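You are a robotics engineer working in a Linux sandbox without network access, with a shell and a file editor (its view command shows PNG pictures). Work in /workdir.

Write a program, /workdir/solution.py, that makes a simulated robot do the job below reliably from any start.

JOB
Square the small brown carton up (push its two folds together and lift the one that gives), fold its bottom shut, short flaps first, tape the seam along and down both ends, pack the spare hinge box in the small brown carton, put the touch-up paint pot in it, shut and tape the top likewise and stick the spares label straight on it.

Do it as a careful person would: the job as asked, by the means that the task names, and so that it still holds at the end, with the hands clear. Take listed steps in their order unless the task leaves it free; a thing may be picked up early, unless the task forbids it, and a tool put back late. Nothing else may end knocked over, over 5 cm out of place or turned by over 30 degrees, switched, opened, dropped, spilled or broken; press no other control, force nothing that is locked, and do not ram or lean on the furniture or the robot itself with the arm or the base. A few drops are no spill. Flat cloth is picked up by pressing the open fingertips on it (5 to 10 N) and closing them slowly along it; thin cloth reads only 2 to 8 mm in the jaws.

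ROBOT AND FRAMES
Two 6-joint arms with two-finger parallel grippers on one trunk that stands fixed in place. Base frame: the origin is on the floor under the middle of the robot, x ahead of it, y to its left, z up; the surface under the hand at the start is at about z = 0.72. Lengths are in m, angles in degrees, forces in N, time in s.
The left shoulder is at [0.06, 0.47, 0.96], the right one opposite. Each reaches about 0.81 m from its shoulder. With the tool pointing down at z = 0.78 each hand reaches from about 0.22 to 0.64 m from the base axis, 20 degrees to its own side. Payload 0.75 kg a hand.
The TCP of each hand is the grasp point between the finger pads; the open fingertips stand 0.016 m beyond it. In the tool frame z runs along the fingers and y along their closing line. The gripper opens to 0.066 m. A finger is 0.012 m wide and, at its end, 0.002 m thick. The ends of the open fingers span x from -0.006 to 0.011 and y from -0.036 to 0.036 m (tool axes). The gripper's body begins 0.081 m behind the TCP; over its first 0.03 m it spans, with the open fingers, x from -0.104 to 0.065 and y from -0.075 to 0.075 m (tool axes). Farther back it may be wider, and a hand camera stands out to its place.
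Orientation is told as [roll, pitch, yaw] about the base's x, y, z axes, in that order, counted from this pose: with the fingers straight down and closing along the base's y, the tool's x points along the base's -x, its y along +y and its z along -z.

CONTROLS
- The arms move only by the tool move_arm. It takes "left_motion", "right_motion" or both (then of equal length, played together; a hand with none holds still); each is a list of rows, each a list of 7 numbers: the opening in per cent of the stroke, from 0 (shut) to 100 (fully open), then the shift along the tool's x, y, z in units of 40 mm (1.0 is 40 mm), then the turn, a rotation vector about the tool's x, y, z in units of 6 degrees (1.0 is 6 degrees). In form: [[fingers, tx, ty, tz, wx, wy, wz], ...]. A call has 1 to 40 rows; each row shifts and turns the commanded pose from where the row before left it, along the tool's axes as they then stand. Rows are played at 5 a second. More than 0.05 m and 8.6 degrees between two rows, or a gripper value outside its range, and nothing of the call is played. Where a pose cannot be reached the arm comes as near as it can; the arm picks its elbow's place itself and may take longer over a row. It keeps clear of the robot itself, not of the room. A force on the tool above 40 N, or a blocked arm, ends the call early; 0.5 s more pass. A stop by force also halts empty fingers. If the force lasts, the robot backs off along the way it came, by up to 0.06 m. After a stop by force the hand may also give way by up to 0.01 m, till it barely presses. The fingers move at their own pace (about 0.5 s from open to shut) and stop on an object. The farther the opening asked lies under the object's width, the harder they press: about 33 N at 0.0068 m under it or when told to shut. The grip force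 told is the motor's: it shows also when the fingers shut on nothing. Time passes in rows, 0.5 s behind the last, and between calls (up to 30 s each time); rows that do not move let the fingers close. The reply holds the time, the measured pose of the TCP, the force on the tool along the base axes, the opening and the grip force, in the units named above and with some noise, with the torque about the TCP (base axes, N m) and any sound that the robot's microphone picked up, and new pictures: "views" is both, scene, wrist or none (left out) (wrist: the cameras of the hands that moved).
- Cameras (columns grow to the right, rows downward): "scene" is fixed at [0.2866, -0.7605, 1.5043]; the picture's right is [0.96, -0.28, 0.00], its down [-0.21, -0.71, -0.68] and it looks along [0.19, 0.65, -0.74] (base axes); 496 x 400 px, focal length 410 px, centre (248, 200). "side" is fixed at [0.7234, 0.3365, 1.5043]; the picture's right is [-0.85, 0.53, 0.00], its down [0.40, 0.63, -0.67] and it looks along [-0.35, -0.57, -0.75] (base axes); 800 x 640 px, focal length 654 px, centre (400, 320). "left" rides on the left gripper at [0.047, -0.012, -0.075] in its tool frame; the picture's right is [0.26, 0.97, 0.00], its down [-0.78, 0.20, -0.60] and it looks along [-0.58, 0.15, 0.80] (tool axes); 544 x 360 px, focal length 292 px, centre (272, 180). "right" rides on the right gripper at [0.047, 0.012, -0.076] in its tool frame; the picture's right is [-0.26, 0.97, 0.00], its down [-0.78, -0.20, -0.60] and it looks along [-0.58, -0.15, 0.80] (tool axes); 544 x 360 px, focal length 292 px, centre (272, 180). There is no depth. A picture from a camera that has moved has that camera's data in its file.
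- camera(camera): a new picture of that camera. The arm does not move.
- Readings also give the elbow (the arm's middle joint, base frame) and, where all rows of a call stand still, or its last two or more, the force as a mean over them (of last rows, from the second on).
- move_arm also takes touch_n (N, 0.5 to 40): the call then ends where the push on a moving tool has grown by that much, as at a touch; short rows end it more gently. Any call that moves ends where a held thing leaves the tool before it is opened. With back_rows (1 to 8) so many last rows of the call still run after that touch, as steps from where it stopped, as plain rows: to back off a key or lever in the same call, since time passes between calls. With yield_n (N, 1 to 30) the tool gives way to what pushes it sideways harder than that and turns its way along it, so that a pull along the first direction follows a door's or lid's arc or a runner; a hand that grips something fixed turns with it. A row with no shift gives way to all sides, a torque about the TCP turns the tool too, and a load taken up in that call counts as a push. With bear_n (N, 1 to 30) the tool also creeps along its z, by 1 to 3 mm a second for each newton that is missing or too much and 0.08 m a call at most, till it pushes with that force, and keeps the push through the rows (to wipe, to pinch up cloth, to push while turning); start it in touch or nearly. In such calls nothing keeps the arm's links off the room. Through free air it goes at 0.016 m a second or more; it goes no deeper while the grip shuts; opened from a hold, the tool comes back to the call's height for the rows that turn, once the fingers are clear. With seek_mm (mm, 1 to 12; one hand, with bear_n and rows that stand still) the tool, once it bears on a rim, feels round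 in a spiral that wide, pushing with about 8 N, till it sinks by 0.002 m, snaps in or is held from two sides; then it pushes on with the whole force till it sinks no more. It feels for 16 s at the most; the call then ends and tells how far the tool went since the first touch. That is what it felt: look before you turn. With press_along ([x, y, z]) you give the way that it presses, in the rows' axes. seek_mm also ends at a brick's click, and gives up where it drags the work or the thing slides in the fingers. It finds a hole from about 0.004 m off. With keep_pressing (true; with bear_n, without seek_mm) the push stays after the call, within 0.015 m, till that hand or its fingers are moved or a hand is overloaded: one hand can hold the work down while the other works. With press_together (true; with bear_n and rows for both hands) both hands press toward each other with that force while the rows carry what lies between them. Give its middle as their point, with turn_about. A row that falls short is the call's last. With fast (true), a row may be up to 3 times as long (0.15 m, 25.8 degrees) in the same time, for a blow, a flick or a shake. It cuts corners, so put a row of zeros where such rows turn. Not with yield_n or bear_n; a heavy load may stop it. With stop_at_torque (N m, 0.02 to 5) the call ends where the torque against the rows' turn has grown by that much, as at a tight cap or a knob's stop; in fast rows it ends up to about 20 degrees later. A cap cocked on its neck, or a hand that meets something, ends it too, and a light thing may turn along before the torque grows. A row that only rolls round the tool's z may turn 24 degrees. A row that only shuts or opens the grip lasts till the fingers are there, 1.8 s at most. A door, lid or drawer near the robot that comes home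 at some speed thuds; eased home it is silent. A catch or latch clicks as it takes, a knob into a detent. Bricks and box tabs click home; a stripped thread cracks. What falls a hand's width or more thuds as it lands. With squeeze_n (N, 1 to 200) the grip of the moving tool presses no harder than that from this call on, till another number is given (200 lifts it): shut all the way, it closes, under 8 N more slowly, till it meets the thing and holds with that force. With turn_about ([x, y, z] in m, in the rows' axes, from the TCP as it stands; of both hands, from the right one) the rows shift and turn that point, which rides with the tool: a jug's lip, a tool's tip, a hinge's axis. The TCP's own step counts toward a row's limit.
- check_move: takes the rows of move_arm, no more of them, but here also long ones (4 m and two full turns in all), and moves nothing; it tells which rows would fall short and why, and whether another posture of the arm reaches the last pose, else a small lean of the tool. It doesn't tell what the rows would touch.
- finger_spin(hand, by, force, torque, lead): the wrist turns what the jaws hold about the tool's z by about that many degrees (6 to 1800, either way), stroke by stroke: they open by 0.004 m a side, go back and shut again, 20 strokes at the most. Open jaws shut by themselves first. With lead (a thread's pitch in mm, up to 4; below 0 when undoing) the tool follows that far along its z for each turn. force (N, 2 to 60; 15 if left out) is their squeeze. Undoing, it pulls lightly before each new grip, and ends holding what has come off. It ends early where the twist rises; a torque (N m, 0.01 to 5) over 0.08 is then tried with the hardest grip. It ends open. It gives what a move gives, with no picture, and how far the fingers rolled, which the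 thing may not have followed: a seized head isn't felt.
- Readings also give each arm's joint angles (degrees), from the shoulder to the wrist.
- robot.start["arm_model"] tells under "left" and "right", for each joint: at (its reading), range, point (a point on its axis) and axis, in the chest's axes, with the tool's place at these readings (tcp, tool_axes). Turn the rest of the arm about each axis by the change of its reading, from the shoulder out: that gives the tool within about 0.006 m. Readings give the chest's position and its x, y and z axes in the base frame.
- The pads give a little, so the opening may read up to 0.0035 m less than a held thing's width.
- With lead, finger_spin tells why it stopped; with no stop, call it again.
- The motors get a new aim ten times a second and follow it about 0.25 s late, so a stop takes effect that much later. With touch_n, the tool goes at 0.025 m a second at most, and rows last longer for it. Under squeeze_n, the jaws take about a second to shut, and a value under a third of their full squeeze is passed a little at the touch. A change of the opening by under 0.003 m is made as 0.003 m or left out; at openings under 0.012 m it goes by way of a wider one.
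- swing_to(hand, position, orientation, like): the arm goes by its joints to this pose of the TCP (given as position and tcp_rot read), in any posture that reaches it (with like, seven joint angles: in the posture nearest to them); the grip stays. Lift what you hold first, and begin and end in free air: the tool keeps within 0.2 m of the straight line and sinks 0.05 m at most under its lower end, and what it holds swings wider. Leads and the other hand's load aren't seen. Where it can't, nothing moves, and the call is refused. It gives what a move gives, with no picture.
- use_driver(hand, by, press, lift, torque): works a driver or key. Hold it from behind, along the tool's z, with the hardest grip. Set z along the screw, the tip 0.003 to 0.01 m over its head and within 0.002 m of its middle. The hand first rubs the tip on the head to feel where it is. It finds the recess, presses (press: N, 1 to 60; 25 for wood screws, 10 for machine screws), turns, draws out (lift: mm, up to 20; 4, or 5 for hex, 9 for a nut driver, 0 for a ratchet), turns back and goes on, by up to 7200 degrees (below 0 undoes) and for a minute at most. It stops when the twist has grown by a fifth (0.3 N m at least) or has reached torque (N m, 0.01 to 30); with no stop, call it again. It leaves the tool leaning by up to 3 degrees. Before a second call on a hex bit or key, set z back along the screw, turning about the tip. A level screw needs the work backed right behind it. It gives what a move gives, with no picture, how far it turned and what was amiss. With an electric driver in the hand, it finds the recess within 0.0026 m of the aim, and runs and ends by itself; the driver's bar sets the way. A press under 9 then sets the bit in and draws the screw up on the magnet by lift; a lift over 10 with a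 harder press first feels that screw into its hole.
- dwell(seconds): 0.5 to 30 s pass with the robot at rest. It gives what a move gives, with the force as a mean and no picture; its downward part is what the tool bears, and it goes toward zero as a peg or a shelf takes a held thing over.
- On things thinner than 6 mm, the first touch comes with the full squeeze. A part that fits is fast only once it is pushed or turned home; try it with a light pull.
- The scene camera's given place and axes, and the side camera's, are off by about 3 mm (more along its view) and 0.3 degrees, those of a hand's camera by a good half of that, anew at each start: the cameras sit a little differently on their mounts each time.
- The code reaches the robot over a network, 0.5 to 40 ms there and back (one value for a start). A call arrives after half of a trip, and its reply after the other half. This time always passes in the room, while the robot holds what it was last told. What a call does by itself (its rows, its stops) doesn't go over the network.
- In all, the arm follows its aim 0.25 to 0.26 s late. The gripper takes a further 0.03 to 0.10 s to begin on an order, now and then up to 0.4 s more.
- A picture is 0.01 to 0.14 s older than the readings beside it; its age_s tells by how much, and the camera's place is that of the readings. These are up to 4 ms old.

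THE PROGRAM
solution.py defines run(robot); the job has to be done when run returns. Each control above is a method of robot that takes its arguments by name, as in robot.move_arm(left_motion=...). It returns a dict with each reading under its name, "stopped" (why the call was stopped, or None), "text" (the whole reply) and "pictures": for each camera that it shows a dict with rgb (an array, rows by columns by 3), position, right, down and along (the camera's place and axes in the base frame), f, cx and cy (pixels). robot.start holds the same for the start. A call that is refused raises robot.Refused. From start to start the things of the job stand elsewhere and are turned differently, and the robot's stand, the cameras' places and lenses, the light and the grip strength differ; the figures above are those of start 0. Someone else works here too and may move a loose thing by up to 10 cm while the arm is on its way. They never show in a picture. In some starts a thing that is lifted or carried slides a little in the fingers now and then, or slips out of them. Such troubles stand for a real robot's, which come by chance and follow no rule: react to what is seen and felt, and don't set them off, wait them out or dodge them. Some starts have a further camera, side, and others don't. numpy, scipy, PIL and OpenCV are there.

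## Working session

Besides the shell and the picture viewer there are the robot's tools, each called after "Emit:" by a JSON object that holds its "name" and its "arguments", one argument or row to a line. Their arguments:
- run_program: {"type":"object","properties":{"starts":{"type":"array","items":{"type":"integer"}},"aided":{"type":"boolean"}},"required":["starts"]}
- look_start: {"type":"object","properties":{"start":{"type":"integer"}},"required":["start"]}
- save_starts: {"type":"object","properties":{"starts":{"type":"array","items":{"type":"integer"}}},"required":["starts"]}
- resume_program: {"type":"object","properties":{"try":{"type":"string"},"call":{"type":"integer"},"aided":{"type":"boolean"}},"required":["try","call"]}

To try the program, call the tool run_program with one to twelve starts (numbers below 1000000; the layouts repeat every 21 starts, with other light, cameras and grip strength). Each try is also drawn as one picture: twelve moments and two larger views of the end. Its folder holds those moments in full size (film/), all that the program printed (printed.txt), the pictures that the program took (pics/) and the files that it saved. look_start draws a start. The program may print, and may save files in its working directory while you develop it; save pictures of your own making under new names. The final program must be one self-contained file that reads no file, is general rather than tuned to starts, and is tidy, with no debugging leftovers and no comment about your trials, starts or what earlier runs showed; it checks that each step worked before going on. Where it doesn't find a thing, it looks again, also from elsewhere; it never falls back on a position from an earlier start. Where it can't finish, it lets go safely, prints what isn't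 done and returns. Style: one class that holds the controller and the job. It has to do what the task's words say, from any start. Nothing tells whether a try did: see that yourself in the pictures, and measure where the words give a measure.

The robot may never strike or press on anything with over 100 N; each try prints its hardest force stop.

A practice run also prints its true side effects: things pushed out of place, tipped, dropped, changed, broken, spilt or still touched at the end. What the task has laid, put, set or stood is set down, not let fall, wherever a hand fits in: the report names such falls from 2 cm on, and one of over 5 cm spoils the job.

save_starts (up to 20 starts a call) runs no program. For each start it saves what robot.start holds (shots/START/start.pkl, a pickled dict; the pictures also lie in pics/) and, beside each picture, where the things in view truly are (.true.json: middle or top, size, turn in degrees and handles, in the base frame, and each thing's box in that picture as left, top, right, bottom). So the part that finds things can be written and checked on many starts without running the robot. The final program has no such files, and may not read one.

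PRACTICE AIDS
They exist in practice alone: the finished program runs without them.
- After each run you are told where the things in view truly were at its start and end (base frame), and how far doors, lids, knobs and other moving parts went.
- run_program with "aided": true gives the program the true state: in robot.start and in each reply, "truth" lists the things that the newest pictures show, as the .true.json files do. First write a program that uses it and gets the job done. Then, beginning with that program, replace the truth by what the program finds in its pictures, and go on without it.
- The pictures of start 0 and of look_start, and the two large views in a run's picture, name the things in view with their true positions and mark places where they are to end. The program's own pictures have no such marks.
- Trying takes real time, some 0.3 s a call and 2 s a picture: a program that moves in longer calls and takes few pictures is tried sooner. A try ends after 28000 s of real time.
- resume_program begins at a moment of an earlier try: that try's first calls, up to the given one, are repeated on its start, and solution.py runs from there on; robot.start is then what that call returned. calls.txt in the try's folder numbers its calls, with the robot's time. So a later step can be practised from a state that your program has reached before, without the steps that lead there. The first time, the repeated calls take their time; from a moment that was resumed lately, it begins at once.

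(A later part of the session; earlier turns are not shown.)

```bash
cd /workdir && cat src/m_ctl.py
```

```text
# ------------------------------------------------------------ the controller

# Spread of the unknowns: camera mount (mm, degrees), then the arm's errors as links() takes them.
ARM_SPREAD = vec(*[1.7] * 3, *[0.17] * 3, 1.2, 0.6, 0.8, 3, 2, 3, 3, 3, 2, 0.25, 0.25, 1.5, 1.5, 1.5)
ERROR_SPREAD = {'left': ARM_SPREAD, 'right': ARM_SPREAD, 'scene': vec(3, 3, 6, 0.3, 0.3, 0.3)}
# The soft joints (N m a degree) give way to a weight that the motors leave unborne (N, at a point on the tool),
# and come to rest some degrees short of their aim.
STIFFNESS = vec(1.3, 3.2, 3.2, 1.0, 1.0, 0.19)
UNBORNE = 6.0, -Z * 0.14
FRICTION = vec(0.03, 0.7, 0.48, 0.25, 0.2, 0.18)
SURVEY = {
    'left': [(63, 16, 94, -14, 58, 2), (64, 10, 81, -21, 83, -8), (22, 40, 45, 23, 110, -53),
             (29, -16, 104, 4, 72, -68), (-4, 1, 122, 79, 85, 6), (-2, 22, 83, 75, 94, 41),
             (53, 2, 106, 4, 30, 128), (52, 12, 98, 0, 72, 40)],
    'right': [(43, -15, 108, -2, 70, 91), (31, -16, 138, 48, 33, 27), (-25, 27, 75, 72, 105, 56),
              (-49, -15, 124, 61, 102, 10), (31, 47, 40, -5, 109, -29), (54, -3, 114, -55, 94, -40),
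              (-17, -33, 121, 2, 68, -97), (0, -8, 112, 0, 78, -5)],
}
# Where the hands' cameras look at the carton from: always, when a hand looks alone, and to see the carton's ends.
EYES = {'left': vec(-0.1, 0.26, 0.34), 'right': vec(-0.1, -0.26, 0.34)}
LONE_EYES = {'left': vec(0.13, 0.3, 0.27), 'right': vec(0.13, -0.24, 0.3)}
END_EYES = {'left': vec(-0.22, 0.16, 0.3), 'right': vec(0.22, -0.2, 0.3)}
PARK = vec(15, -25, 100, 0, 90, 0)
OPEN, SHUT = 100.0, 0.0
# How well a shape has to fit the pictures for the thing to count as seen.
CLEAR = 0.19
SLACK = {hand: np.zeros(3) for hand in HANDS}


class Mishap(Exception):
    """Something did not go as planned."""


class Unseen(Mishap):
    """A thing is nowhere to be seen."""


class Job:
    """Controller and job. Poses are true poses (p, R) in the base frame; the arms' errors are calibrated out."""

    def __init__(self, robot):
        self.robot = robot
        self.reply = robot.start
        self.error = {name: np.zeros(len(spread)) for name, spread in ERROR_SPREAD.items()}
        self.grip = {hand: OPEN for hand in HANDS}
        self.command, self.goal, self.trim, self.way, self.press = {}, {}, {}, {}, {}
        self.load = {hand: (0.0, np.zeros(3)) for hand in HANDS}
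        self.carried = {hand: NOTHING for hand in HANDS}
        self.point = {hand: Z * TIP for hand in HANDS}
        self.held = {hand: None for hand in HANDS}
        self.unsure = set()
        # The things: their places, their bulk, and the poses that set them down where they were taken from.
        self.things, self.blocks, self.way_back, self.doubted = {}, {}, {}, None
        self.lie, self.packed, self.spare_place = {name: name for name in THINGS}, set(), None
        self.gun_home, self.gun_astray, self.in_hand = None, False, inverse(GUN_GRASP)
        self.flip, self.label_laid, self.aside = 1, False, 0.0
        # The carton: flaps holds the folds of its upper ones; the right, near, left and far one.
        self.lying, self.place, self.shear, self.rim, self.flaps = True, np.zeros(3), 2.0, HIGH_RIM, np.zeros(4)
        self.taped, self.passes, self.views, self.doubts = False, 0, [], []
        for hand in HANDS:
            self.start_from_reading(hand)

    # ----- readings

    def call(self, control, **arguments):
        try:
            reply = getattr(self.robot, control)(**arguments)
        except self.robot.Refused as why:
            raise Mishap(why) from why
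        if 'left_position' in reply:
            self.reply = reply
        return reply

    def joints(self, hand):
        return np.delete(np.array(self.reply[hand + '_joint angles'], float), 2)

    def read_pose(self, hand):
        turn = Rotation.from_euler('xyz', self.reply[hand + '_tcp_rot'], degrees=True).as_matrix()
        return np.array(self.reply[hand + '_position'], float), turn @ DOWN

    def pose(self, hand):
        """Where the tool truly is."""
        return corrected(hand, self.joints(hand), self.error[hand][6:], *self.read_pose(hand))

    def aim(self, hand):
        """Where the tool was last sent."""
        return fk(hand, self.goal[hand], self.error[hand][6:])

    def opening(self, hand):
        return self.reply[hand + '_opening']

    def force(self, hand):
        return np.array(self.reply[hand + '_wrist_force'], float)

    def start_from_reading(self, hand):
        """Rows are steps from the last command, which after a stop is known only roughly."""
        self.unsure.add(hand)
        self.command[hand] = self.read_pose(hand)
        self.goal[hand] = self.joints(hand)
        self.trim[hand] = np.zeros(6)
        self.way[hand] = np.zeros(6)
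        self.press[hand] = np.zeros(3)

    def take_stop(self, hands):
        """Goes on from where a call has fallen short. Only a flap that leaves the fingers is no mishap."""
        why = self.reply['stopped'] or ''
        for hand in HANDS if why else hands:
            self.start_from_reading(hand)
        if 'left the tool' in why:
            hand = 'left' if 'left hand' in why else 'right' if 'right hand' in why else list(hands)[0]
            why = self.held[hand] and self.lose(hand)
        if why:
            raise Mishap(why)

    def lose(self, hand):
        """Notes that a thing has fallen from a hand, and puts that into words."""
        name = self.held[hand]
        if name in self.things:
            self.things[name] = vec(*placed_balls(self.pose(hand), self.carried[hand])[0, :2], self.things[name][2])
        self.release(hand)
        return f'the {name} has slipped out of the fingers'

    def release(self, hand):
        """Notes that a hand is empty again."""
        name, self.held[hand] = self.held[hand], None
        self.load[hand], self.carried[hand], self.point[hand] = (0.0, np.zeros(3)), NOTHING, Z * TIP
        if name in self.things:
            self.note(name, self.things[name])

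    def send(self, hand, q):
        """Gives a hand in free air its command as a whole pose, in the posture of the joint readings q."""
        way = np.clip(self.way[hand] + (q - self.goal[hand]) / 0.3, -1, 1)
        p, R = fk(hand, q + self.lead(hand, q, np.zeros(3)) + FRICTION * way)
        turn = Rotation.from_matrix(R @ DOWN).as_euler('xyz', degrees=True)
        try:
            reply = self.call('swing_to', hand=hand, position=p.tolist(), orientation=turn.tolist(),
                              like=np.insert(q, 2, 0).tolist())
        except Mishap:
            return False
        if reply['stopped'] or np.abs(self.joints(hand) - q).max() > 20:
            self.take_stop([hand])
            return False
        self.command[hand], self.goal[hand], self.way[hand] = (p, R), q, way
        self.unsure.discard(hand)
        return True

    # ----- motion

    def solve(self, hand, pose, near=None):
        q = ik(hand, pose[0], pose[1], self.goal[hand] if near is None else near, self.error[hand][6:])
        if q is None or joint_margin(q) < 1:
            raise Mishap(f'the {hand} hand cannot reach {np.round(pose[0], 2)}')
        return q

    def follow(self, lines, near, speed):
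        """Joint rows {hand: q} from near along straight lines {hand: (pose, pose)}, the hands in step; they end
        with None where a pose is out of reach. Rows get shorter where a nearly straight wrist has to spin."""
        full = 1 / max(self.steps(*line, speed) for line in lines.values())
        rows, done, step = [near], 0.0, full
        while done < 1 - 1e-6:
            share = min(done + step, 1)
            row = {hand: ik(hand, *between(*line, share), rows[-1][hand], self.error[hand][6:])
                   for hand, line in lines.items()}
            if any(q is None for q in row.values()):
                return rows[1:] + [None]
            if step > full / 7 and max(np.abs(q - rows[-1][hand]).max() for hand, q in row.items()) > 22:
                step /= 2
            else:
                rows, done, step = rows + [row], share, min(2 * step, full)
        return rows[1:]

    def room(self, hand, q, poses):
        """How freely, in degrees, the joints go from q through these poses; below 1 where they cannot."""
        path = [q]
        for line in zip([fk(hand, q, self.error[hand][6:])] + poses, poses):
            rows = self.follow({hand: line}, {hand: path[-1]}, 1.0)
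            if rows[-1] is None:
                return -99
            path += [row[hand] for row in rows]
        return min(min(joint_margin(q), 2 + abs(q[4]), 75 - np.abs(q - last).max())
                   for last, q in zip([q] + path, path))

    def posture(self, hand, poses):
        """Joint readings for the first pose, in a wrist posture that lasts through the others."""
        choices = [ik(hand, *poses[0], q, self.error[hand][6:]) for q in ik_all(hand, *poses[0])]
        choices = [(self.room(hand, q, poses[1:]), q) for q in choices if q is not None]
        if not choices or max(room for room, q in choices) < 1:
            raise Mishap(f'the {hand} hand cannot reach {np.round(poses[0][0], 2)}')
        return max(choices, key=lambda c: min(c[0], 15) - np.abs(c[1] - self.goal[hand]).max() / 30)[1]

    def best_way(self, hand, ways, blocks, like):
        """Of some (merit, poses), the one that the arm follows most freely and clear of some blocks, in a posture
        near to like. Tells the joint readings at its start, too."""
        choices = []
        for merit, way in ways:
            gap = min(gap_to_blocks(balls_at(pose), blocks) for pose in way)
            for q in ik_all(hand, *way[0]):
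                freedom = min(self.room(hand, q, way[1:]), 12) - np.abs(q - like)[3:].max() / 100
                space = 600 * min(gap, 0.01) + 200 * min(self.clearance(hand, q), 0.02)
                choices.append((merit + freedom + space, q, way))
        if not choices:
            raise Mishap(f'the {hand} hand cannot reach the work')
        _, q, way = max(choices, key=lambda choice: choice[0])
        return self.solve(hand, way[0], q), way

    @staticmethod
    def steps(a, b, speed):
        """How many rows the way from pose a to pose b takes; at speed 1 a row is 30 mm or 6.5 degrees."""
        return max(1, int(np.ceil(max(norm(b[0] - a[0]) / 0.03, angle_between(a[1], b[1]) / 6.5) / speed - 1e-3)))

    def by_joints(self, hand, q_from, q_to, speed=1.0):
        poses = [fk(hand, q_from + (q_to - q_from) * k / 8) for k in range(9)]
        pace = max(max(norm(b[0] - a[0]) / 0.03, angle_between(a[1], b[1]) / 6.5) for a, b in zip(poses, poses[1:]))
        n = max(1, int(np.ceil(max(pace * 8, np.abs(q_to - q_from).max() / 10) / speed)))
        return [q_from + (q_to - q_from) * k / n for k in range(1, n + 1)]

    def by_lines(self, stops, speed=1.0):
        """Joint rows along straight lines through the poses of stops {hand: poses}, the hands in step."""
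        rows, now = [{hand: self.goal[hand] for hand in stops}], {hand: self.aim(hand) for hand in stops}
        for leg in range(max(len(poses) for poses in stops.values())):
            to = {hand: poses[min(leg, len(poses) - 1)] for hand, poses in stops.items()}
            rows += self.follow({hand: (now[hand], to[hand]) for hand in stops}, rows[-1], speed)
            if rows[-1] is None or any(joint_margin(q) < 1 or np.abs(q - last[hand]).max() > 75
                                       for last, row in zip(rows, rows[1:]) for hand, q in row.items()):
                raise Mishap('a pose is out of reach')
            now = to
        return {hand: [row[hand] for row in rows[1:]] for hand in stops}

    def lead(self, hand, q, press):
        """How far the soft joints must be aimed ahead to bear their load and to press (N, tool axes)."""
        torques = sum(joint_torques(hand, q, Z * weight, centre)
                      for weight, centre in (UNBORNE, self.load[hand]) if weight)
        if press.any():
            torques += joint_torques(hand, q, fk(hand, q)[1] @ press, self.point[hand])
        return torques / STIFFNESS + self.trim[hand]

    def pushing(self, hand, direction):
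        """How hard a hand pushes in a direction: what it was told, less what its joints have spent by running past
        their goal. The joints with the least friction count most."""
        levers = joint_torques(hand, self.goal[hand], direction, self.point[hand])
        weights = levers / (STIFFNESS * (FRICTION + 0.05)) ** 2
        spent = STIFFNESS * (self.joints(hand) - self.goal[hand])
        return direction @ self.aim(hand)[1] @ self.press[hand] - weights @ spent / (weights @ levers)

    def play(self, rows, grip=None, press=None, rest=0, gradually=False, **options):
        """Plays joint rows {hand: [q]}, aiming ahead of sag and friction. Tells whether they all ran.

        press {hand: force in the tool's axes} is reached over the first rows and lasts till it is changed.
        grip {hand: per cent} is asked for at once, or gradually over the rows.
        """
        before, grip_before = dict(self.press), dict(self.grip)
        self.grip.update(grip or {})
        self.press.update(press or {})
        count = max(len(qs) for qs in rows.values()) + rest
        motions, states = {}, {}
        for hand, qs in rows.items():
            (p0, R0), q0, way = self.command[hand], self.goal[hand], self.way[hand]
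            motions[hand], states[hand] = [], []
            for k, q in enumerate(list(qs) + [qs[-1] if len(qs) else q0] * (count - len(qs))):
                way = np.clip(way + (q - q0) / 0.3, -1, 1)
                force = before[hand] + (self.press[hand] - before[hand]) * min(1, (k + 1) / min(count, 4))
                p, R = fk(hand, q + self.lead(hand, q, force) + FRICTION * way) if len(qs) else (p0, R0)
                shift, turn = R0.T @ (p - p0), np.degrees(log_rot(R0.T @ R))
                shift, turn = shift * min(1, 0.049 / (norm(shift) + 1e-9)), turn * min(1, 8.5 / (norm(turn) + 1e-9))
                fingers = np.interp(k + 1, [0, len(qs) if gradually else 1], [grip_before[hand], self.grip[hand]])
                motions[hand].append([float(fingers), *(shift / 0.04).tolist(), *(turn / 6).tolist()])
                p0, R0, q0 = p0 + R0 @ shift, R0 @ rotvec(np.radians(turn)), q
                states[hand].append(((p0, R0), q0, way))
        for first in range(0, count, 40):
            last = min(first + 40, count) - 1
            for hand in rows:
                self.command[hand], self.goal[hand], self.way[hand] = states[hand][last]
            reply = self.call('move_arm', **{hand + '_motion': motions[hand][first:last + 1] for hand in rows},
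                              **options)
            if reply['stopped'] or 'out of reach' in reply['text']:
                self.take_stop(rows)
                return False
        for hand in rows:
            if np.abs(self.goal[hand] - self.joints(hand)).max() > 20:  # the wrist has taken another posture
                self.goal[hand] = self.solve(hand, self.aim(hand), self.joints(hand))
        return True

    def move(self, speed=1.0, left=None, right=None, push=None, **options):
        """Moves one hand or both along straight lines; each is given a pose or a list of poses.

        push {hand: force in the base's axes} is what the hands press with from now on.
        Where a flap slips off a finger and so stops the call, they go on from the nearest pose.
        """
        stops = {hand: way if isinstance(way, list) else [way]
                 for hand, way in zip(HANDS, (left, right)) if way is not None}
        for hand in push or {}:
            stops.setdefault(hand, [self.aim(hand)])
        press = {hand: stops[hand][-1][1].T @ force for hand, force in (push or {}).items()}
        for _ in range(4):
            if self.play(self.by_lines(stops, speed), press=press, **options) or not self.reply['stopped']:
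                break
            leader = max(stops, key=lambda hand: len(stops[hand]))
            passed = np.argmin([norm(p - self.pose(leader)[0]) for p, R in stops[leader]])
            stops = {hand: poses[min(passed, len(poses) - 1):] for hand, poses in stops.items()}

    def stay(self, **push):
        """Hands in touch stay where they have got to, and press with just the given force."""
        for hand in push:
            self.goal[hand], self.way[hand], self.trim[hand] = self.joints(hand), np.zeros(6), np.zeros(6)
        self.move(push=push, rest=1)

    def shift(self, hand, step, speed=1.0, **options):
        p, R = self.aim(hand)
        self.move(speed, **{hand: (p + step, R)}, **options)

    def swing(self, left=None, right=None, speed=1.0, **options):
        """Moves one hand or both by their joints, in free air: to joint readings, to a pose,
        or to the first of a list of poses that are to follow."""
        rows = {}
        for hand, to in zip(HANDS, (left, right)):
            if to is not None:
                self.trim[hand] = np.zeros(6)
                q = to if isinstance(to, np.ndarray) else self.posture(hand, to if isinstance(to, list) else [to])
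                rows[hand] = self.by_joints(hand, self.goal[hand], q, speed)
        return self.play(rows, **options)

    def balls(self, hand, q):
        return arm_balls(hand, q, self.error[hand][6:], np.vstack([hand_balls(0.066), self.carried[hand]]))

    def obstacles(self, *but):
        return [one for name, blocks in self.blocks.items() if name not in but for one in blocks]

    def clearance(self, hand, q, other=None):
        """The least gap between this arm at joint readings q and the room, the things and the other arm."""
        other_hand = HANDS[hand == 'left']
        balls = self.balls(hand, q)
        return min(gap_to_blocks(balls, FIXTURES + self.obstacles()),
                   gap_between(balls, self.balls(other_hand, self.goal[other_hand] if other is None else other)))

    def twist(self, hand, q):
        """The torque of a load about the closing line. Only above zero does the gripper's body stop it from turning."""
        weight, centre = self.load[hand]
        return weight * np.cross(centre, fk(hand, q)[1][2])[1]

    def route(self, hand, q_to):
        """Joint readings by way of which the arm gets to q_to with room to spare; or None."""
        q_from = self.goal[hand]
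        ends = [(q, self.clearance(hand, q)) for q in (q_from, q_to)]
        least_twist = min(self.twist(hand, q_from), self.twist(hand, q_to), 0) - 0.06

        def free(a, b):
            n = int(np.abs(b - a).max() / 4) + 2
            for k in sorted(range(1, n), key=lambda k: k % 4):
                q = a + (b - a) * k / n
                need = min([0.03] + [gap - 0.004 + 0.001 * np.abs(q - end).max() for end, gap in ends])
                if self.clearance(hand, q) < need or self.twist(hand, q) < least_twist:
                    return False
            return True

        def raised(q, by):
            return np.clip(q + vec(-0.4 * by * np.sign(q[0]), -by, 0, 0, 0, 0), JOINT_LOW + 2, JOINT_HIGH - 2)

        detours = [[]] + [[raised((q_from + q_to) / 2, by)] for by in (10, 20, 35)]
        detours += [[raised(q_from, by), raised(q_to, by)] for by in (10, 20, 35, 50)]
        detours += [[vec(*PARK[:3], *q_from[3:]), vec(*PARK[:3], *q_to[3:])],
                    [raised(q_from, 20), vec(*PARK[:3], *q_from[3:]), vec(*PARK[:3], *q_to[3:]), raised(q_to, 20)]]
        random = np.random.default_rng(0)
        detours += [[raised(q + random.normal(size=6) * vec(12, 8, 15, 25, 25, 25), 20) for q in (q_from, q_to)]
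                    for _ in range(150)]
        for way in detours:
            stops = [q_from]
            for q in way + [q_to]:
                a = stops[-1]
                if a[4] * q[4] < 0:  # the wrist passes its straight posture with the other joints at rest
                    middle = a + (q - a) * a[4] / (a[4] - q[4])
                    stops += [middle + vec(0, 0, 0, 0, bend * np.sign(a[4]), 0) for bend in (14, -18)]
                stops.append(q)
            if all(free(a, b) for a, b in zip(stops, stops[1:])):
                return stops
        return None

    def take_route(self, hand, stops, speed, **options):
        """Goes through the joint readings of a route. Tells whether the arm got to its end."""
        rows = []
        for a, b in zip(stops, stops[1:]):
            if a[4] * b[4] > 0:
                rows += self.by_joints(hand, a, b, speed)
            elif self.play({hand: rows or [a]}, **options):
                self.send(hand, b)
                rows = list(np.linspace(self.goal[hand], b, 5)[1:])
            else:
                return False
        return self.play({hand: rows}, **options) and np.abs(self.goal[hand] - stops[-1]).max() < 1

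    def travel(self, left=None, right=None, speed=1.2, grip=None, **options):
        """Like swing, but round whatever is in the way; one arm after the other."""
        targets = {hand: to if isinstance(to, np.ndarray) else self.posture(hand, to if isinstance(to, list) else [to])
                   for hand, to in zip(HANDS, (left, right)) if to is not None}
        for hand in sorted(targets, key=lambda hand: -self.clearance(hand, targets[hand])):
            fingers = {hand: (grip or {}).get(hand, self.grip[hand])}
            for _ in range(3):
                self.trim[hand] = np.zeros(6)
                stops = self.route(hand, targets[hand])
                if stops is None:
                    raise Mishap(f'the {hand} arm finds no free way')
                if self.take_route(hand, stops, speed, grip=fingers, **options):
                    break
            else:
                raise Mishap(f'the {hand} arm does not get to its place')
            if hand in self.unsure:
                self.send(hand, targets[hand])

    def settle(self, *hands, within=0.0015):
        """Makes up for what the soft joints lag behind their goal. For use in free air."""
        for _ in range(3):
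            off = [hand for hand in hands if norm(self.pose(hand)[0] - self.aim(hand)[0]) > within
                   or angle_between(self.pose(hand)[1], self.aim(hand)[1]) > 1.0]
            if not off:
                break
            for hand in off:
                lag = np.clip(self.goal[hand] - self.joints(hand), -2, 2)
                lag[np.abs(lag) < 0.08] = 0
                self.trim[hand] = np.clip(self.trim[hand] + 0.9 * lag, -2, 2)
                self.way[hand] = np.clip(self.way[hand] + lag / 0.3, -1, 1)
            self.play({hand: [self.goal[hand]] for hand in off}, rest=1)

    def fingers(self, left=None, right=None, **options):
        grip = {hand: value for hand, value in zip(HANDS, (left, right)) if value is not None}
        self.play({hand: [] for hand in grip}, grip=grip, rest=3, **options)

    def let_go(self, *hands):
        self.fingers(**{hand: OPEN for hand in hands})
        self.move(0.7, **{hand: backed(self.aim(hand), 0.06) for hand in hands})

    def withdraw(self, *hands):
        """Takes hands up and out of the way."""
        self.travel(**{hand: vec(*PARK[:3], *self.goal[hand][3:]) for hand in hands})

    # ----- cameras

    def placed(self, view):
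        view['p'], view['R'] = camera_pose(view, self.error[view['name']])
        return view

    def look(self, name):
        picture = self.call('camera', camera=name)['pictures'][name]
        readings = (self.joints(name), self.opening(name)) if name in HANDS else ()
        return self.placed(make_view(name, picture, *readings))

    def survey(self):
        """Pictures of the table from many postures of both arms."""
        views = []
        for k, (left, right) in enumerate(zip(SURVEY['left'], SURVEY['right'])):
            self.swing(vec(*left), vec(*right), speed=1.2, rest=2)
            views += [self.look(hand) for hand in HANDS]
            if k == 3:
                views.append(self.look('scene'))
        return views

    def calibrate(self, views):
        """Finds the errors of the arms and cameras that make the pictures agree, and tells in how many points."""
        names = list(ERROR_SPREAD)
        spread = np.concatenate([ERROR_SPREAD[name] for name in names])
        cuts = np.cumsum([len(ERROR_SPREAD[name]) for name in names])[:-1]
        pairs = [(a, b, *match(a, b, 50)) for a, b in itertools.combinations(views, 2)]
        pairs = [pair for pair in pairs if len(pair[2]) >= 6]

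        def residuals(x):
            self.error = dict(zip(names, np.split(x, cuts)))
            for view in views:
                self.placed(view)
            return np.concatenate([epipolar_error(a, b, rays(a, pa), rays(b, pb)) for a, b, pa, pb in pairs])

        x = np.concatenate([self.error[name] for name in names])
        for scale in (20, 10, 5, 2.5, 1.5, 1, 1):
            r = residuals(x)
            jacobian = np.array([(residuals(x + e * 1e-3) - r) / 1e-3 for e in np.eye(len(x))]).T
            step = np.zeros(len(x))
            for _ in range(8):
                weight = 1 / (1 + ((r + jacobian @ step) / scale) ** 2) ** 2 / max(scale, 1.5) ** 2
                step = -np.linalg.solve(jacobian.T @ (jacobian * weight[:, None]) + np.diag(spread ** -2.0),
                                        jacobian.T @ (weight * r) + x / spread ** 2)
            x = x + step
        return int(np.sum(np.abs(residuals(x)) < 1.5))
```

```bash
cd /workdir && cat src/s_pack.py src/t_job.py; cat tmp/lib.py; cat dev/dev.py; cat tmp/ed.py
```

```text
    # ----- packing

    def carton_sides(self):
        """All that lies beyond the open carton's walls and flaps, up to their height, as blocks."""
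        height = self.height()
        return [block(at(self.place, x * (LONG / 2 + 0.2), y * (SHORT / 2 + 0.2), height / 2),
                      (0.4, 0.4, height), self.place[2]) for x, y in ((1, 0), (-1, 0), (0, 1), (0, -1))]

    def grasp_height(self, name):
        top = SIZES[self.lie[name]][2]
        return {'pot': top - 0.006, 'pot on its side': top / 2 + 0.003}.get(self.lie[name], top - 0.003)

    def grasp(self, name, ways, like):
        """Takes the box or the pot by the best of some ways, whose middle pose is the grasp. Tells that pose."""
        inside = self.is_inside(self.things[name])
        blocks = self.carton_sides() if inside else self.obstacles(name)
        q, way = self.best_way('right', ways, FIXTURES + blocks, like)
        middle = len(way) // 2
        self.travel(right=q, grip=dict(right=OPEN))
        self.move(0.5, right=way[1:middle] + [between(way[middle - 1], way[middle], 0.6)], rest=2)
        if not inside and not self.still_there(name, 'right'):
            raise Mishap(f'the {name} has been moved')
        self.move(0.4, right=way[middle])
        if self.pose('right')[0][2] > way[middle][0][2] + 0.009:
            raise Mishap('the fingers have come down on something')
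        self.settle('right')
        self.fingers(right=SHUT, squeeze_n=15)
        if abs(self.opening('right') - SIZES[self.lie[name]][1] + 0.001) > 0.005:
            raise Mishap(f'the fingers have missed the {name}')
        self.held['right'], self.way_back[name] = name, way[middle:][::-1]
        self.carried['right'] = np.array([(0, 0, 0.02, 0.055)])
        del self.blocks[name]
        self.move(0.6, right=way[middle + 1:])
        return way[middle]

    def set_right(self, name):
        """Takes a thing that has fallen into the carton or on its side, and sets it down in the open. The pot is
        stood up if the hand can lean far enough toward its lid."""
        place, inside, lying = self.things[name], self.is_inside(self.things[name]), self.lie[name] == 'pot on its side'
        (a, b), ways = axes(self.place if self.lie[name] == 'pot' else place), []
        point = at(place, height=self.grasp_height(name) + 0.006 * inside)
        inward = (at(self.place) - at(place)) * inside
        sides = (a, -a, b, -b) if self.lie[name] == 'pot' else (a, -a)
        for toward, tilt in itertools.product(sides, (-45, -35, 0, 12, 24, 35, 45)):
            R = leaning(toward, tilt)
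            down = [(point + inward * share + Z * up, R) for share, up in ((0.6, 0.2 if inside else 0.1), (0, 0.08))]
            ways.append((6 * (lying and R[:, 2] @ a < -0.5), down + [(point, R)] + down[::-1]))
        R = self.grasp(name, ways, self.goal['right'])[1]
        rise = 90 if lying and R[:, 2] @ a < -0.5 else 0
        spot = self.roomiest(self.spare_place, lambda p: [np.array([(*at(p, height=0.03), 0.06)])],
                             (-0.03, 0, 0.03), (0, 0.03, 0.06), (0,))
        point = at(spot, height=0.03 if rise else self.grasp_height(name) + 0.001)
        ways = [(0, [(point + Z * up, rot(Z, turn) @ rot(b, -rise) @ R) for up in (0.08, 0)])
                for turn in range(0, 360, 30)]
        self.way_back[name] = self.best_way('right', ways, FIXTURES + self.obstacles(), self.goal['right'])[1]
        self.things[name] = spot
        self.put_back('right')

    def pack(self, name):
        """Sets the box down on the right of the carton's floor, or the pot on the left: there the short
        flaps pass them."""
        for _ in range(0 if name in self.packed else 4):
            place = self.find(name, 'right')
            if not self.is_inside(place) and self.lie[name] != 'pot on its side':
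                self.put_in(name, place)
                break
            self.set_right(name)
        if name not in self.packed:
            raise Mishap(f'the {name} cannot be set right')
        if not self.shows_inside(name, CLEAR):
            self.doubts.append(f'the {name} does not show in the carton')
        self.blocks.pop(name, None)
        self.see_carton(*HANDS)

    def put_in(self, name, place):
        side, height = -1 if name == 'box' else 1, self.grasp_height(name)
        steps = (zip((0.005, 0.015, 0.036, 0.038), (10, 17, 28, 28)) if name == 'box'
                 else zip((0.015, 0.02, 0.042, 0.044), (28,) * 4))
        way_in = [(at(self.place, 0, side * across, height + up), leaning(-axes(self.place)[1] * side, tilt))
                  for (across, tilt), up in zip(steps, (0.22, 0.165, 0.09, 0.006))]
        headings = (place[2], place[2] + 180) if name == 'box' else (90, -90, 45, 135, -45, -135, 180)
        ways = []
        for toward, (tilt, above) in itertools.product(headings, ((28, 28), (23, 15), (33, 45))):
            grasp, over = ((at(place, height=height + up), leaning(rot(Z, toward) @ X, lean))
                           for up, lean in ((0, tilt), (0.1, above)))
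            ways.append((-abs(tilt - 28) / 2, [backed(shifted((grasp[0], over[1]), Z * 0.02), 0.08), grasp, over]))
        self.grasp(name, ways, self.posture('right', way_in))
        self.travel(right=way_in, speed=0.8)
        self.settle('right')
        self.move(0.4, right=way_in[1:])
        if self.opening('right') < 0.035:
            raise Mishap(self.lose('right'))
        self.release('right')
        self.packed.add(name)
        del self.blocks[name]
        self.fingers(right=OPEN, squeeze_n=200)
        self.move(0.6, right=way_in[2::-1])

    # ----- the label

    @staticmethod
    def nipping(point, along, tilt, flip):
        """The left fingers, one above the other, on the end of a label that runs off along a direction.
        flip, 1 or -1, tells which of them is the upper one."""
        return fingertip(point, frame(along * cosd(tilt) - Z * sind(tilt), x=np.cross(Z, along) * flip))

    def take_label(self):
        """Peels the label off its feeder by the end that stands out."""
        place, choices = self.find('feeder', 'left'), []
        along, end = axes(place)[1], at(place, 0, -0.044, 0.078)
        steps = (-0.05, 0.005), (0, 0), (0.002, 0.02), (0.01, 0.045), (0.025, 0.075), (0.035, 0.1), (0.03, 0.13)
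        for flip in (1, -1):
            way = [self.nipping(end + along * ahead + Z * up, along, 28, flip) for ahead, up in steps]
            for q in ik_all('left', *way[0]):
                merit = min(self.room('left', q, way[1:]), 20) + 100 * min(self.clearance('left', q), 0.05)
                choices.append((merit, q, way, flip))
        if not choices:
            raise Mishap('the label is out of reach')
        _, q, way, self.flip = max(choices, key=lambda choice: choice[0])
        self.travel(left=self.solve('left', way[0], q), grip=dict(left=45))
        self.settle('left')
        self.move(0.3, left=way[1])
        self.settle('left')
        self.fingers(left=SHUT)
        self.held['left'], self.way_back['label'] = 'label', way[:0:-1]
        self.move(0.3, left=way[2:])
        views = self.look_at(end + along * 0.07 + Z * 0.08, dict(right=[vec(0, -0.3, 0.2), vec(0.08, -0.3, 0.25)]))
        if self.label_in(views, (at(place, height=0.075), frame(Z, x=along)), 1)[1] > 0.2:
            self.release('left')
            raise Mishap('the label is still on its feeder')

    @staticmethod
    def label_in(views, pose, leeway):
        """How far from a pose the label is turned in some pictures, and how well it shows within some steps of it."""
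        steps = vec(0.005, 0.005, 3)
        x, quality = fit(views, lambda x: posed(LABEL, compose(pose, (vec(*x[:2], 0), rot(Z, x[2])))),
                         (0, 0, 0), steps * leeway, steps, plane=pose[1].T[:2])
        return x[2], quality

    def label_pose(self, along=0.0, across=0.0, height=0.0):
        """A pose by the label's place, on the left long flap."""
        return at(self.place, along, 0.043 + across, self.rim + 0.0025 + height), rot(Z, self.place[2])

    def dab(self, along, across, height=0.0):
        toward = rot(Z, 25) @ -axes(self.place)[1]
        return fingertip(self.label_pose(along, across, height)[0], leaning(toward, 35), x=0.005)

    def lay_label(self):
        """Lays the label down in line with the seam, and lets it go once the right hand has pressed it on."""
        def laying(along, height, tilt):
            return self.nipping(self.label_pose(along, 0, height)[0], axes(self.place)[0], tilt, self.flip)

        arc = [laying(0.057 - 0.101 * cosd(rise), 0.101 * sind(rise) + 0.001, tilt)
               for rise, tilt in ((28, 15), (20, 16), (12, 20), (6, 26), (3.5, 29))]
        self.carried['left'] = np.array([(0, 0, 0.06, 0.045), (0, 0, 0.1, 0.04)])
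        self.travel(left=[shifted(arc[0], Z * 0.04)] + arc, speed=0.7)
        self.settle('left')
        self.release('left')
        self.label_laid = True
        self.move(0.3, left=arc)
        self.travel(right=[self.dab(0.025, 0, 0.05), self.dab(0.025, 0), self.dab(-0.05, 0)], grip=dict(right=SHUT))
        self.move(0.4, right=self.dab(0.025, 0))
        self.move(push=dict(right=-Z * 6), rest=2)
        self.move(0.2, left=laying(-0.044, 0.01, 29), grip=dict(left=20), rest=2)
        self.move(0.2, left=laying(-0.075, 0.014, 29))
        self.move(0.5, left=laying(-0.1, 0.07, 29))
        self.withdraw('left')
        self.move(0.4, right=self.dab(0.025, 0, 0.015), push=dict(right=Z * 0))

    def stick_label(self):
        """Sticks the label on the shut top, presses it down all over and checks that it is straight."""
        if self.label_laid:
            self.travel(right=[self.dab(0.025, 0, 0.05), self.dab(0.025, 0), self.dab(-0.05, 0)], grip=dict(right=SHUT))
        else:
            if not self.held['left']:
                self.take_label()
            self.see_carton('right')
            self.lay_label()
        for spot in ((0, 0), (-0.025, 0), (-0.047, -0.022), (-0.047, 0.022), (0.047, 0.022), (0.047, -0.022)):
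            self.move(0.6, right=[self.dab(*spot, 0.015), self.dab(*spot, 0.002)])
            self.move(0.3, right=self.dab(*spot), push=dict(right=-Z * 5), rest=3)
            self.move(0.4, right=self.dab(*spot, 0.015), push=dict(right=Z * 0))
        self.shift('right', Z * 0.06)
        self.see_carton(*HANDS)
        turn, quality = self.label_in(self.views, self.label_pose(height=0.001), 4)
        if quality < 0.18:
            self.doubts.append('the label does not show on the carton')
        elif abs(turn) > 5:
            self.doubts.append(f'the label is {abs(turn):.0f} degrees askew')

    # ----- the job

    def back_off(self, hand):
        """Eases a hand off, opens it unless it carries something, and takes it clear."""
        with suppress(Mishap):
            self.stay(**{hand: np.zeros(3)})
            if not self.held[hand] and self.opening(hand) > 0.0012:
                self.fingers(**{hand: OPEN}, squeeze_n=200)
        for step in (Z * 0.04 if self.held[hand] else Z * 0.015 - self.aim(hand)[1][:, 2] * 0.04, Z * 0.07, Z * 0.07):
            if self.clearance(hand, self.goal[hand]) < 0.03:
                with suppress(Mishap):
                    self.shift(hand, step, 0.5)

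    def recover(self):
        """After a mishap: takes the hands clear, empties the right one and sees how the carton stands."""
        for hand in HANDS:
            self.back_off(hand)
        if self.held['right']:
            self.put_back('right')
        free = [hand for hand in HANDS if not self.held[hand]]
        self.see_carton(*free)
        if self.flaps[::2].max() > 85 and not (self.taped or any(self.taped_at(along) for along in (-0.08, 0, 0.08))):
            self.flaps[::2] = np.minimum(self.flaps[::2], 45)
            self.see_carton(*free)

    def persist(self, step, *arguments):
        """Does a step, going on from what is seen after each mishap."""
        for attempt in range(6):
            try:
                if attempt:
                    self.recover()
                return step(*arguments)
            except Mishap as why:
                print(f'Mishap: {why}.')
        raise Mishap('one step has failed too often')

    def work(self):
        steps = [('squaring the carton up', self.square_up),
                 ('standing it bottom up', self.stand_up),
                 ('shutting and taping its bottom', self.shut_and_tape),
                 ('turning it over', self.turn_over),
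                 ('packing the hinge box', self.pack, 'box'),
                 ('packing the paint pot', self.pack, 'pot'),
                 ('shutting and taping its top', self.shut_and_tape),
                 ('sticking the label on', self.stick_label),
                 ('putting the tape gun back', self.tidy_gun)]
        try:
            self.see_all()
            while steps:
                self.persist(*steps[0][1:])
                steps.pop(0)
        except Exception as why:  # whatever has gone wrong, the hands still let go safely
            print(f'Giving up: {why}.')
        for hand in HANDS:
            self.back_off(hand)
        for hand in HANDS:
            with suppress(Mishap):
                if self.held[hand]:
                    self.put_back(hand)
                self.withdraw(hand)
        for step in steps:
            print(f'Not done: {step[0]}.')
        for doubt in self.doubts:
            print(f'In doubt: {doubt}.')
        if not steps:
            print('The carton is packed, taped and labelled.')


def run(robot):
    Job(robot).work()
import pickle,numpy as np,glob,cv2
np.set_printoptions(precision=3,suppress=True,linewidth=200)
exec(''.join(open(f).read() for f in sorted(glob.glob('/workdir/src/[a-y]_*.py'))))
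_S={}
def rundir(run): return glob.glob(f'/workdir/runs/{run}*')[0]
def job(run,n):
    if run not in _S: _S[run]=pickle.load(open(rundir(run)+'/states.pkl','rb'))
    j=Job.__new__(Job); j.__dict__.update(pickle.loads(_S[run][n])); return j
def shots(run,kind=None):
    out=[s for s in pickle.load(open(rundir(run)+'/shots.pkl','rb')) if kind in (None,s['kind'])]
    return out
def views_of(s):
    return [{k:(cv2.imdecode(v[k],-1) if k in('rgb','free') else v[k]) for k in v} for v in s['views']]
def draw(im,v,shape,col):
    m,sp=pieces(shape[0],.006); ok=in_sight(v['p'],m,shape[1])
    for a in project(v,m[ok]): cv2.circle(im,(int(a[0]),int(a[1])),1,col,-1)


import pickle, base64, traceback, copy, time
np.set_printoptions(precision=3,suppress=True,linewidth=200)
NAMES=dict(box='spare hinge box',pot='touch-up paint pot',gun='red tape gun',feeder='spares label',leaflet='carton leaflet')
def I(v,k=1): return '['+' '.join(str(int(round(x*k))) for x in v)+']'
def PL(p): return I((p[0]*1000,p[1]*1000,*p[2:]))
QS=[]
_fit,_flap_fold,_tape_shows=fit,flap_fold,tape_shows
def fit(*a,**k):
    r=_fit(*a,**k); QS.append(r[1]); return r
FF=[]
def flap_fold(*a):
    r=_flap_fold(*a); FF.append(f'{a[-1]}:{r[0]}/{r[1]*100:.0f}'); return r
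SO=[]; FT=[]; _fit_thing=fit_thing
def fit_thing(lie,views,near=None,walls=None):
    if not views or DRY: return near,0
    r=_fit_thing(lie,views,near,walls); FT.append(f'{r[1]*100:.0f}'); return r
DRY=[]
def tape_shows(*a):
    r=_tape_shows(*a); SO.append(r); return r
class Dev(Job):
    def __init__(s,robot):
        s.T={}; s.n=0; s.states={}; s.shots=[]; s.trace=open('trace.txt','w'); s.dry=type(robot).__name__=='R'; s.stage=0; DRY.extend([1]*s.dry)
        Job.__init__(s,robot)
        if STATE: s.__dict__.update(min((pickle.loads(base64.b64decode(x)) for x in STATE),key=lambda d:abs(d.get('time',0)-robot.start['time_s'])*(('time' in d))+sum(np.abs(d['goal'][h]-s.joints(h)).sum() for h in HANDS)+100*norm(vec(*d['T']['C']['centre'])-next((vec(*t['centre']) for t in robot.start.get('truth',[]) if t['name']=='small brown carton'),vec(*d['T']['C']['centre'])))))
        s.truth(robot.start); s.aided=bool(robot.start.get('truth'))
    def note_(s,*a,loud=False):
        print(f'#{s.n}',*a,file=s.trace,flush=True)
        if loud: print(f'#{s.n}',*a)
    def truth(s,r):
        for t in r.get('truth') or []: s.T[t['name'].replace('small brown carton','C')]=t
    def snap(s): s.states[s.n]=pickle.dumps({k:v for k,v in s.__dict__.items() if k not in('robot','reply','states','views','shots','trace','dry','aided')})
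    def where(s,n=1):
        f=[f for f in traceback.extract_stack() if f.name not in('call','play','move','shift','travel','swing','settle','fingers','look','where','look_at','<listcomp>','see_carton','roll_to','bear_on','pick_out','let_go','take_route','send')]
        return ' '.join(f'{g.name}:{g.lineno}' for g in f[-n:])
    def call(s,control,**kw):
        r=Job.call(s,control,**kw); s.n+=1; s.time=s.reply['time_s']; s.truth(r)
        if r['stopped']: s.note_('STOP',s.where(),r['stopped'][:90],loud='fold_short' not in s.where() or 'left the tool' not in r['stopped'])
        for l in r['text'].split('\n'):
            if 'joints allow' in l: pass
            elif l.split(':')[0] not in KNOWN and not l.startswith(('left_','right_','stopped')):
                s.note_('TEXT',s.where(),l[:140],loud='rip' not in l and 'snap' not in l)
        if control=='move_arm' and not s.dry:
            e=lambda h:h[0].upper()+I(s.pose(h)[0]-s.aim(h)[0],1000)+I(s.force(h)) if h+'_motion' in kw else ''
            s.note_(s.where(),s.brief(),*map(e,HANDS),s.extra())
        s.snap(); return r
    def roomiest(s,best,bulk,*a):
        p=Job.roomiest(s,best,bulk,*a); f=traceback.extract_stack()[-2]; s.note_('room',f.name,PL(p),I([s.gap([b]) for b in bulk(p)],1000)); return p
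    def brief(s):
        T=s.T; C=T.get('C')
        if not C or 'C left wall' not in T: return ''
        return f"C{I(C['centre'],1000)} {C['yaw']:.0f} t{C['tilt']:.0f} w{T['C left wall']['now']:.0f}"
    def play(s,*a,**k):
        ok=Job.play(s,*a,**k); s.snap()
        if s.dry:
            for h,qs in a[0].items():
                if len(qs) and min(q[2] for q in qs)<52 and 'survey' not in s.where(): print('WARN q3',h,round(min(q[2] for q in qs)),s.where())
        return ok
    def persist(s,step,*a):
        s.stage+=1; s.note_('STEP',step.__name__,*a,f"t={s.reply['time_s']:.0f}")
        def logged(*a):
            try: return step(*a)
            except Mishap as e:
                s.note_('RECOVER',[f'{f.name}:{f.lineno}' for f in traceback.extract_tb(e.__traceback__)[1:]],s.brief(),loud=True); raise
        return Job.persist(s,logged,*a)
    def recover(s):
        if s.dry: raise RuntimeError('dry mishap')
        Job.recover(s)
    def keep(s,kind,views,**more):
        if s.dry: return
        V=[{k:(cv2.imencode('.png',v[k])[1] if k in('rgb','free') else v[k]) for k in v if k!='features' and k[0]!='edges'} for v in views]
        st={k:copy.deepcopy(s.__dict__.get(k)) for k in('place','shear','lying','rim','flaps','things','error')}
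        s.shots.append(dict(kind=kind,n=s.n,views=V,T=copy.deepcopy(s.T),state=st,**more))
    def true_thing(s,name):
        t=s.T[NAMES[name]]; p=vec(*t['centre'][:2],t['yaw']); return moved(p,.036,.009) if name=='gun' else p
    def thing_err(s,name,place):
        if NAMES[name] not in s.T: return np.zeros(3)
        e=place-s.true_thing(name); e[2]=wrap(e[2],dict(box=180,pot=1).get(name,360)); return e
    def true_carton(s):
        T=s.T; C=T['C']; shear=T['C left wall']['now']
        if C['tilt']<30 or C['tilt']>150: return dict(lying=True,place=vec(*C['centre'][:2],wrap(C['yaw']+90)),shear=shear)
        g=lambda k:vec(*T['C '+k]['centre']); l,r=g('left wall'),g('right wall'); m=(l+r)/2
        a=(r-l)*vec(1,1,0); sign=1 if a[0]-a[1]>0 else -1; a=a*sign
        up='bottom' if g('back bottom flap')[2]>g('back top flap')[2] else 'top'
        side=lambda k:(g('back wall')-m)@np.cross(Z,a)>0
        order=['back' if not side(0) else 'front','left' if sign>0 else 'right','back' if side(0) else 'front','right' if sign>0 else 'left']
        return dict(lying=False,place=vec(*m[:2],heading(a)),shear=shear,rim=HIGH_RIM if m[2]>.82 else LOW_RIM,flaps=vec(*[T[f'C {k} {up} flap']['now'] for k in order]))
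    def calibrate(s,views):
        n=Job.calibrate(s,views); s.keep('survey',views); s.note_('cal',n,*[s.error[h][6:12].round(1) for h in HANDS]); return n
    def see_all(s):
        if s.dry:
            s.survey(); s.__dict__.update(s.true_carton()); s.note_carton()
            for n in NAMES:
                if NAMES[n] in s.T: s.note(n,s.true_thing(n))
            s.note_table()
            return
        Job.see_all(s); s.snap()
        if s.aided: s.note_('all',PL(s.place-s.true_carton()['place']),*[n+PL(s.thing_err(n,p)) for n,p in sorted(s.things.items())],loud=True)
    def find_flat_carton(s,views):
        z=s.error['left'][14]; ok=Job.find_flat_carton(s,views); s.note_('level',round(s.error['left'][14]-z,1),I(QS,100)); return ok
    def fit_carton(s,views,spans):
        if s.dry: return vec(*s.place,s.shear),1
        if spans[0]<.03 or spans[0]>.2: s.keep('carton',views)
        x,q=Job.fit_carton(s,views,spans); s.cq=s.__dict__.get('cq',[])[-2:]+[q]; return x,q
    def see_carton(s,*hands,**k):
        guess=s.place; s.cq=[]; FF.clear(); Job.see_carton(s,*hands,**k); s.snap()
        if s.dry: return
        out=['see',s.where(),PL(s.place),round(s.shear),'off',PL(s.place-guess),'q',I(s.cq,100),*FF]; loud=False
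        if s.aided:
            t=s.true_carton(); e=s.place-t['place']; out+=['err',PL(e),round(t['shear']),I(t.get('flaps',[]))]
            loud=norm(e[:2])>.012 or abs(e[2])>3 or (s.lying and abs(s.shear-t['shear'])>4) or len(s.cq)>2 or norm((s.place-guess)[:2])>.03
            if not s.lying and not t['lying'] and np.abs(np.minimum(s.flaps,90)-np.minimum(t['flaps'],90)).max()>10: loud=True
        s.note_(*out,loud=loud)
    def pick_out(s,name,views,near,*a):
        if s.dry: return True
        s.keep(name,views); FT.clear(); ok=Job.pick_out(s,name,views,near,*a); e=s.thing_err(name,s.things[name]); t=s.T.get(NAMES[name],{})
        s.note_('thing',s.where(2),s.lie[name],len(views),*FT,'err'+PL(e),f"t{t.get('tilt')}",loud=not ok or s.lie[name]!=name or s.aided and (norm(e[:2])>.013 or abs(e[2])>5)); s.snap()
        return ok
    def still_there(s,name,hand):
        if s.dry: return True
        ok=Job.still_there(s,name,hand); s.note_('still',name,round(QS[-1],2),PL(s.thing_err(name,s.things[name])),loud=QS[-1]<.26); return ok
    def pose(s,hand): return s.aim(hand) if s.dry and s.held['right']=='gun' and hand in s.goal else Job.pose(s,hand)
    def true_in_hand(s):
        g=s.T['red tape gun']; ce=vec(*g['centre']); hd=vec(*g['handles'][0]); p,R=s.pose('right'); v=-R[:,1]
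        u=unit(ce-hd-v*.017); v=unit(v-u*(u@v)); return compose(inverse((p,R)),(ce+u*.036+v*.009,np.column_stack([u,v,np.cross(u,v)])))
    def hold_gun(s,in_hand):
        if not s.held['right'] and not s.dry: s.keep('gun closed',[s.look('right')],in_hand=s.true_in_hand() if s.aided else None,got=in_hand)
        Job.hold_gun(s,in_hand)
    def see_gun_in_hand(s):
        if s.dry:
            import os
            s.hold_gun(compose((np.zeros(3),rot(Y,float(os.environ.get('DROOP',0)))),inverse(GUN_GRASP))); return
        V=[s.look(n) for n in ('right','left','scene')]; h=s.true_in_hand() if s.aided else None
        s.keep('gun held',V,in_hand=h,tool=s.pose('right')); Job.see_gun_in_hand(s); s.snap()
        f=lambda h:I(inverse(h)[0],1000)+f' {np.degrees(np.arcsin(h[1][2,0])):.1f}'
        s.note_('gun in hand',f(s.in_hand),*(['true',f(h),'roller err',I(h[1].T@(s.in_hand[0]+s.in_hand[1]@ROLLER-h[0]-h[1]@ROLLER),1000)] if s.aided else []),loud='tape_far' in s.where(2))
    def taped_at(s,along):
        ok=Job.taped_at(s,along); s.note_('tape',along,round(SO[-1],2),loud=not ok and not s.dry); return ok or s.dry
    def label_in(s,views,pose,k):
        if s.dry: return 0,.19
        if not s.label_laid: s.keep('label held',views)
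        r=Job.label_in(views,pose,k); s.note_('label',round(r[0],1),round(r[1],2),s.extra() if s.label_laid else '',loud=s.label_laid); return r
    def span(s):
        d=Job.span(s); s.note_('span',round(d*1000)); return d+(.1 if s.dry and 'pinch' in s.where(2) else 0)
    def extra(s):
        if s.lying or 'C right wall' not in s.T: return ''
        try: t=s.true_carton()
        except KeyError: return ''
        if t['lying']: return ''
        out=PL(t['place'])+I(t['flaps']); loc=lambda p:I(rot(Z,-t['place'][2])@(p-at(t['place'],height=t['rim']+.0022)),1000)
        if s.held.get('right')=='gun':
            h=s.true_in_hand(); ce,Rg=compose(s.pose('right'),h)
            out+=' roller'+loc(ce+Rg@ROLLER)+f' GAM{np.degrees(np.arcsin(h[1][2,0])):.0f} m'+I(s.roller(),1000)+f" F{s.pushing('right',-axes(s.place)[0]):.1f} Z{s.pushing('right',-Z):.1f}/{-(s.aim('right')[1]@s.press['right'])[2]:.0f} B{np.degrees(np.arcsin(-Rg[2,0])):.0f}"
        elif s.held.get('right'):
            g=s.T[NAMES[s.held['right']]]; ce=vec(*g['centre']); p,R=s.pose('right'); out+=' at'+loc(ce)+' inhand'+I(R.T@(ce-p),1000)+f" t{g['tilt']}"
        if s.held.get('left') or 'label' in s.way_back:
            g=s.T['spares label']; ce=vec(*g['centre']); p,R=s.pose('left'); out+=' label'+loc(ce)+' inhand'+I(R.T@(ce-p),1000)+f" y{g['yaw']} t{g['tilt']}"
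        return out
KNOWN={'stops so far','time_s','chest position','chest axes','taken'}
def run(robot):
    c=Dev(robot)
    try: experiment(c)
    except Exception as e: print('ERROR',[f'{f.name}:{f.lineno}' for f in traceback.extract_tb(e.__traceback__)[1:]],repr(e))
    if not c.dry: pickle.dump(c.states,open('states.pkl','wb')); pickle.dump(c.shots,open('shots.pkl','wb'))
    c.trace.close()
def sub(f,a,b,n=1):
    f='/workdir/'+f; s=open(f).read(); assert s.count(a)>=1,(f,a[:60]); assert n==0 or s.count(a)==1,('many',f,a[:60]); open(f,'w').write(s.replace(a,b))
def cut(f,a,b,new):
    """replace from the start of a up to (not including) b"""
    f='/workdir/'+f; s=open(f).read(); i=s.index(a); j=s.index(b,i+1) if b else len(s); open(f,'w').write(s[:i]+new+s[j:])
```

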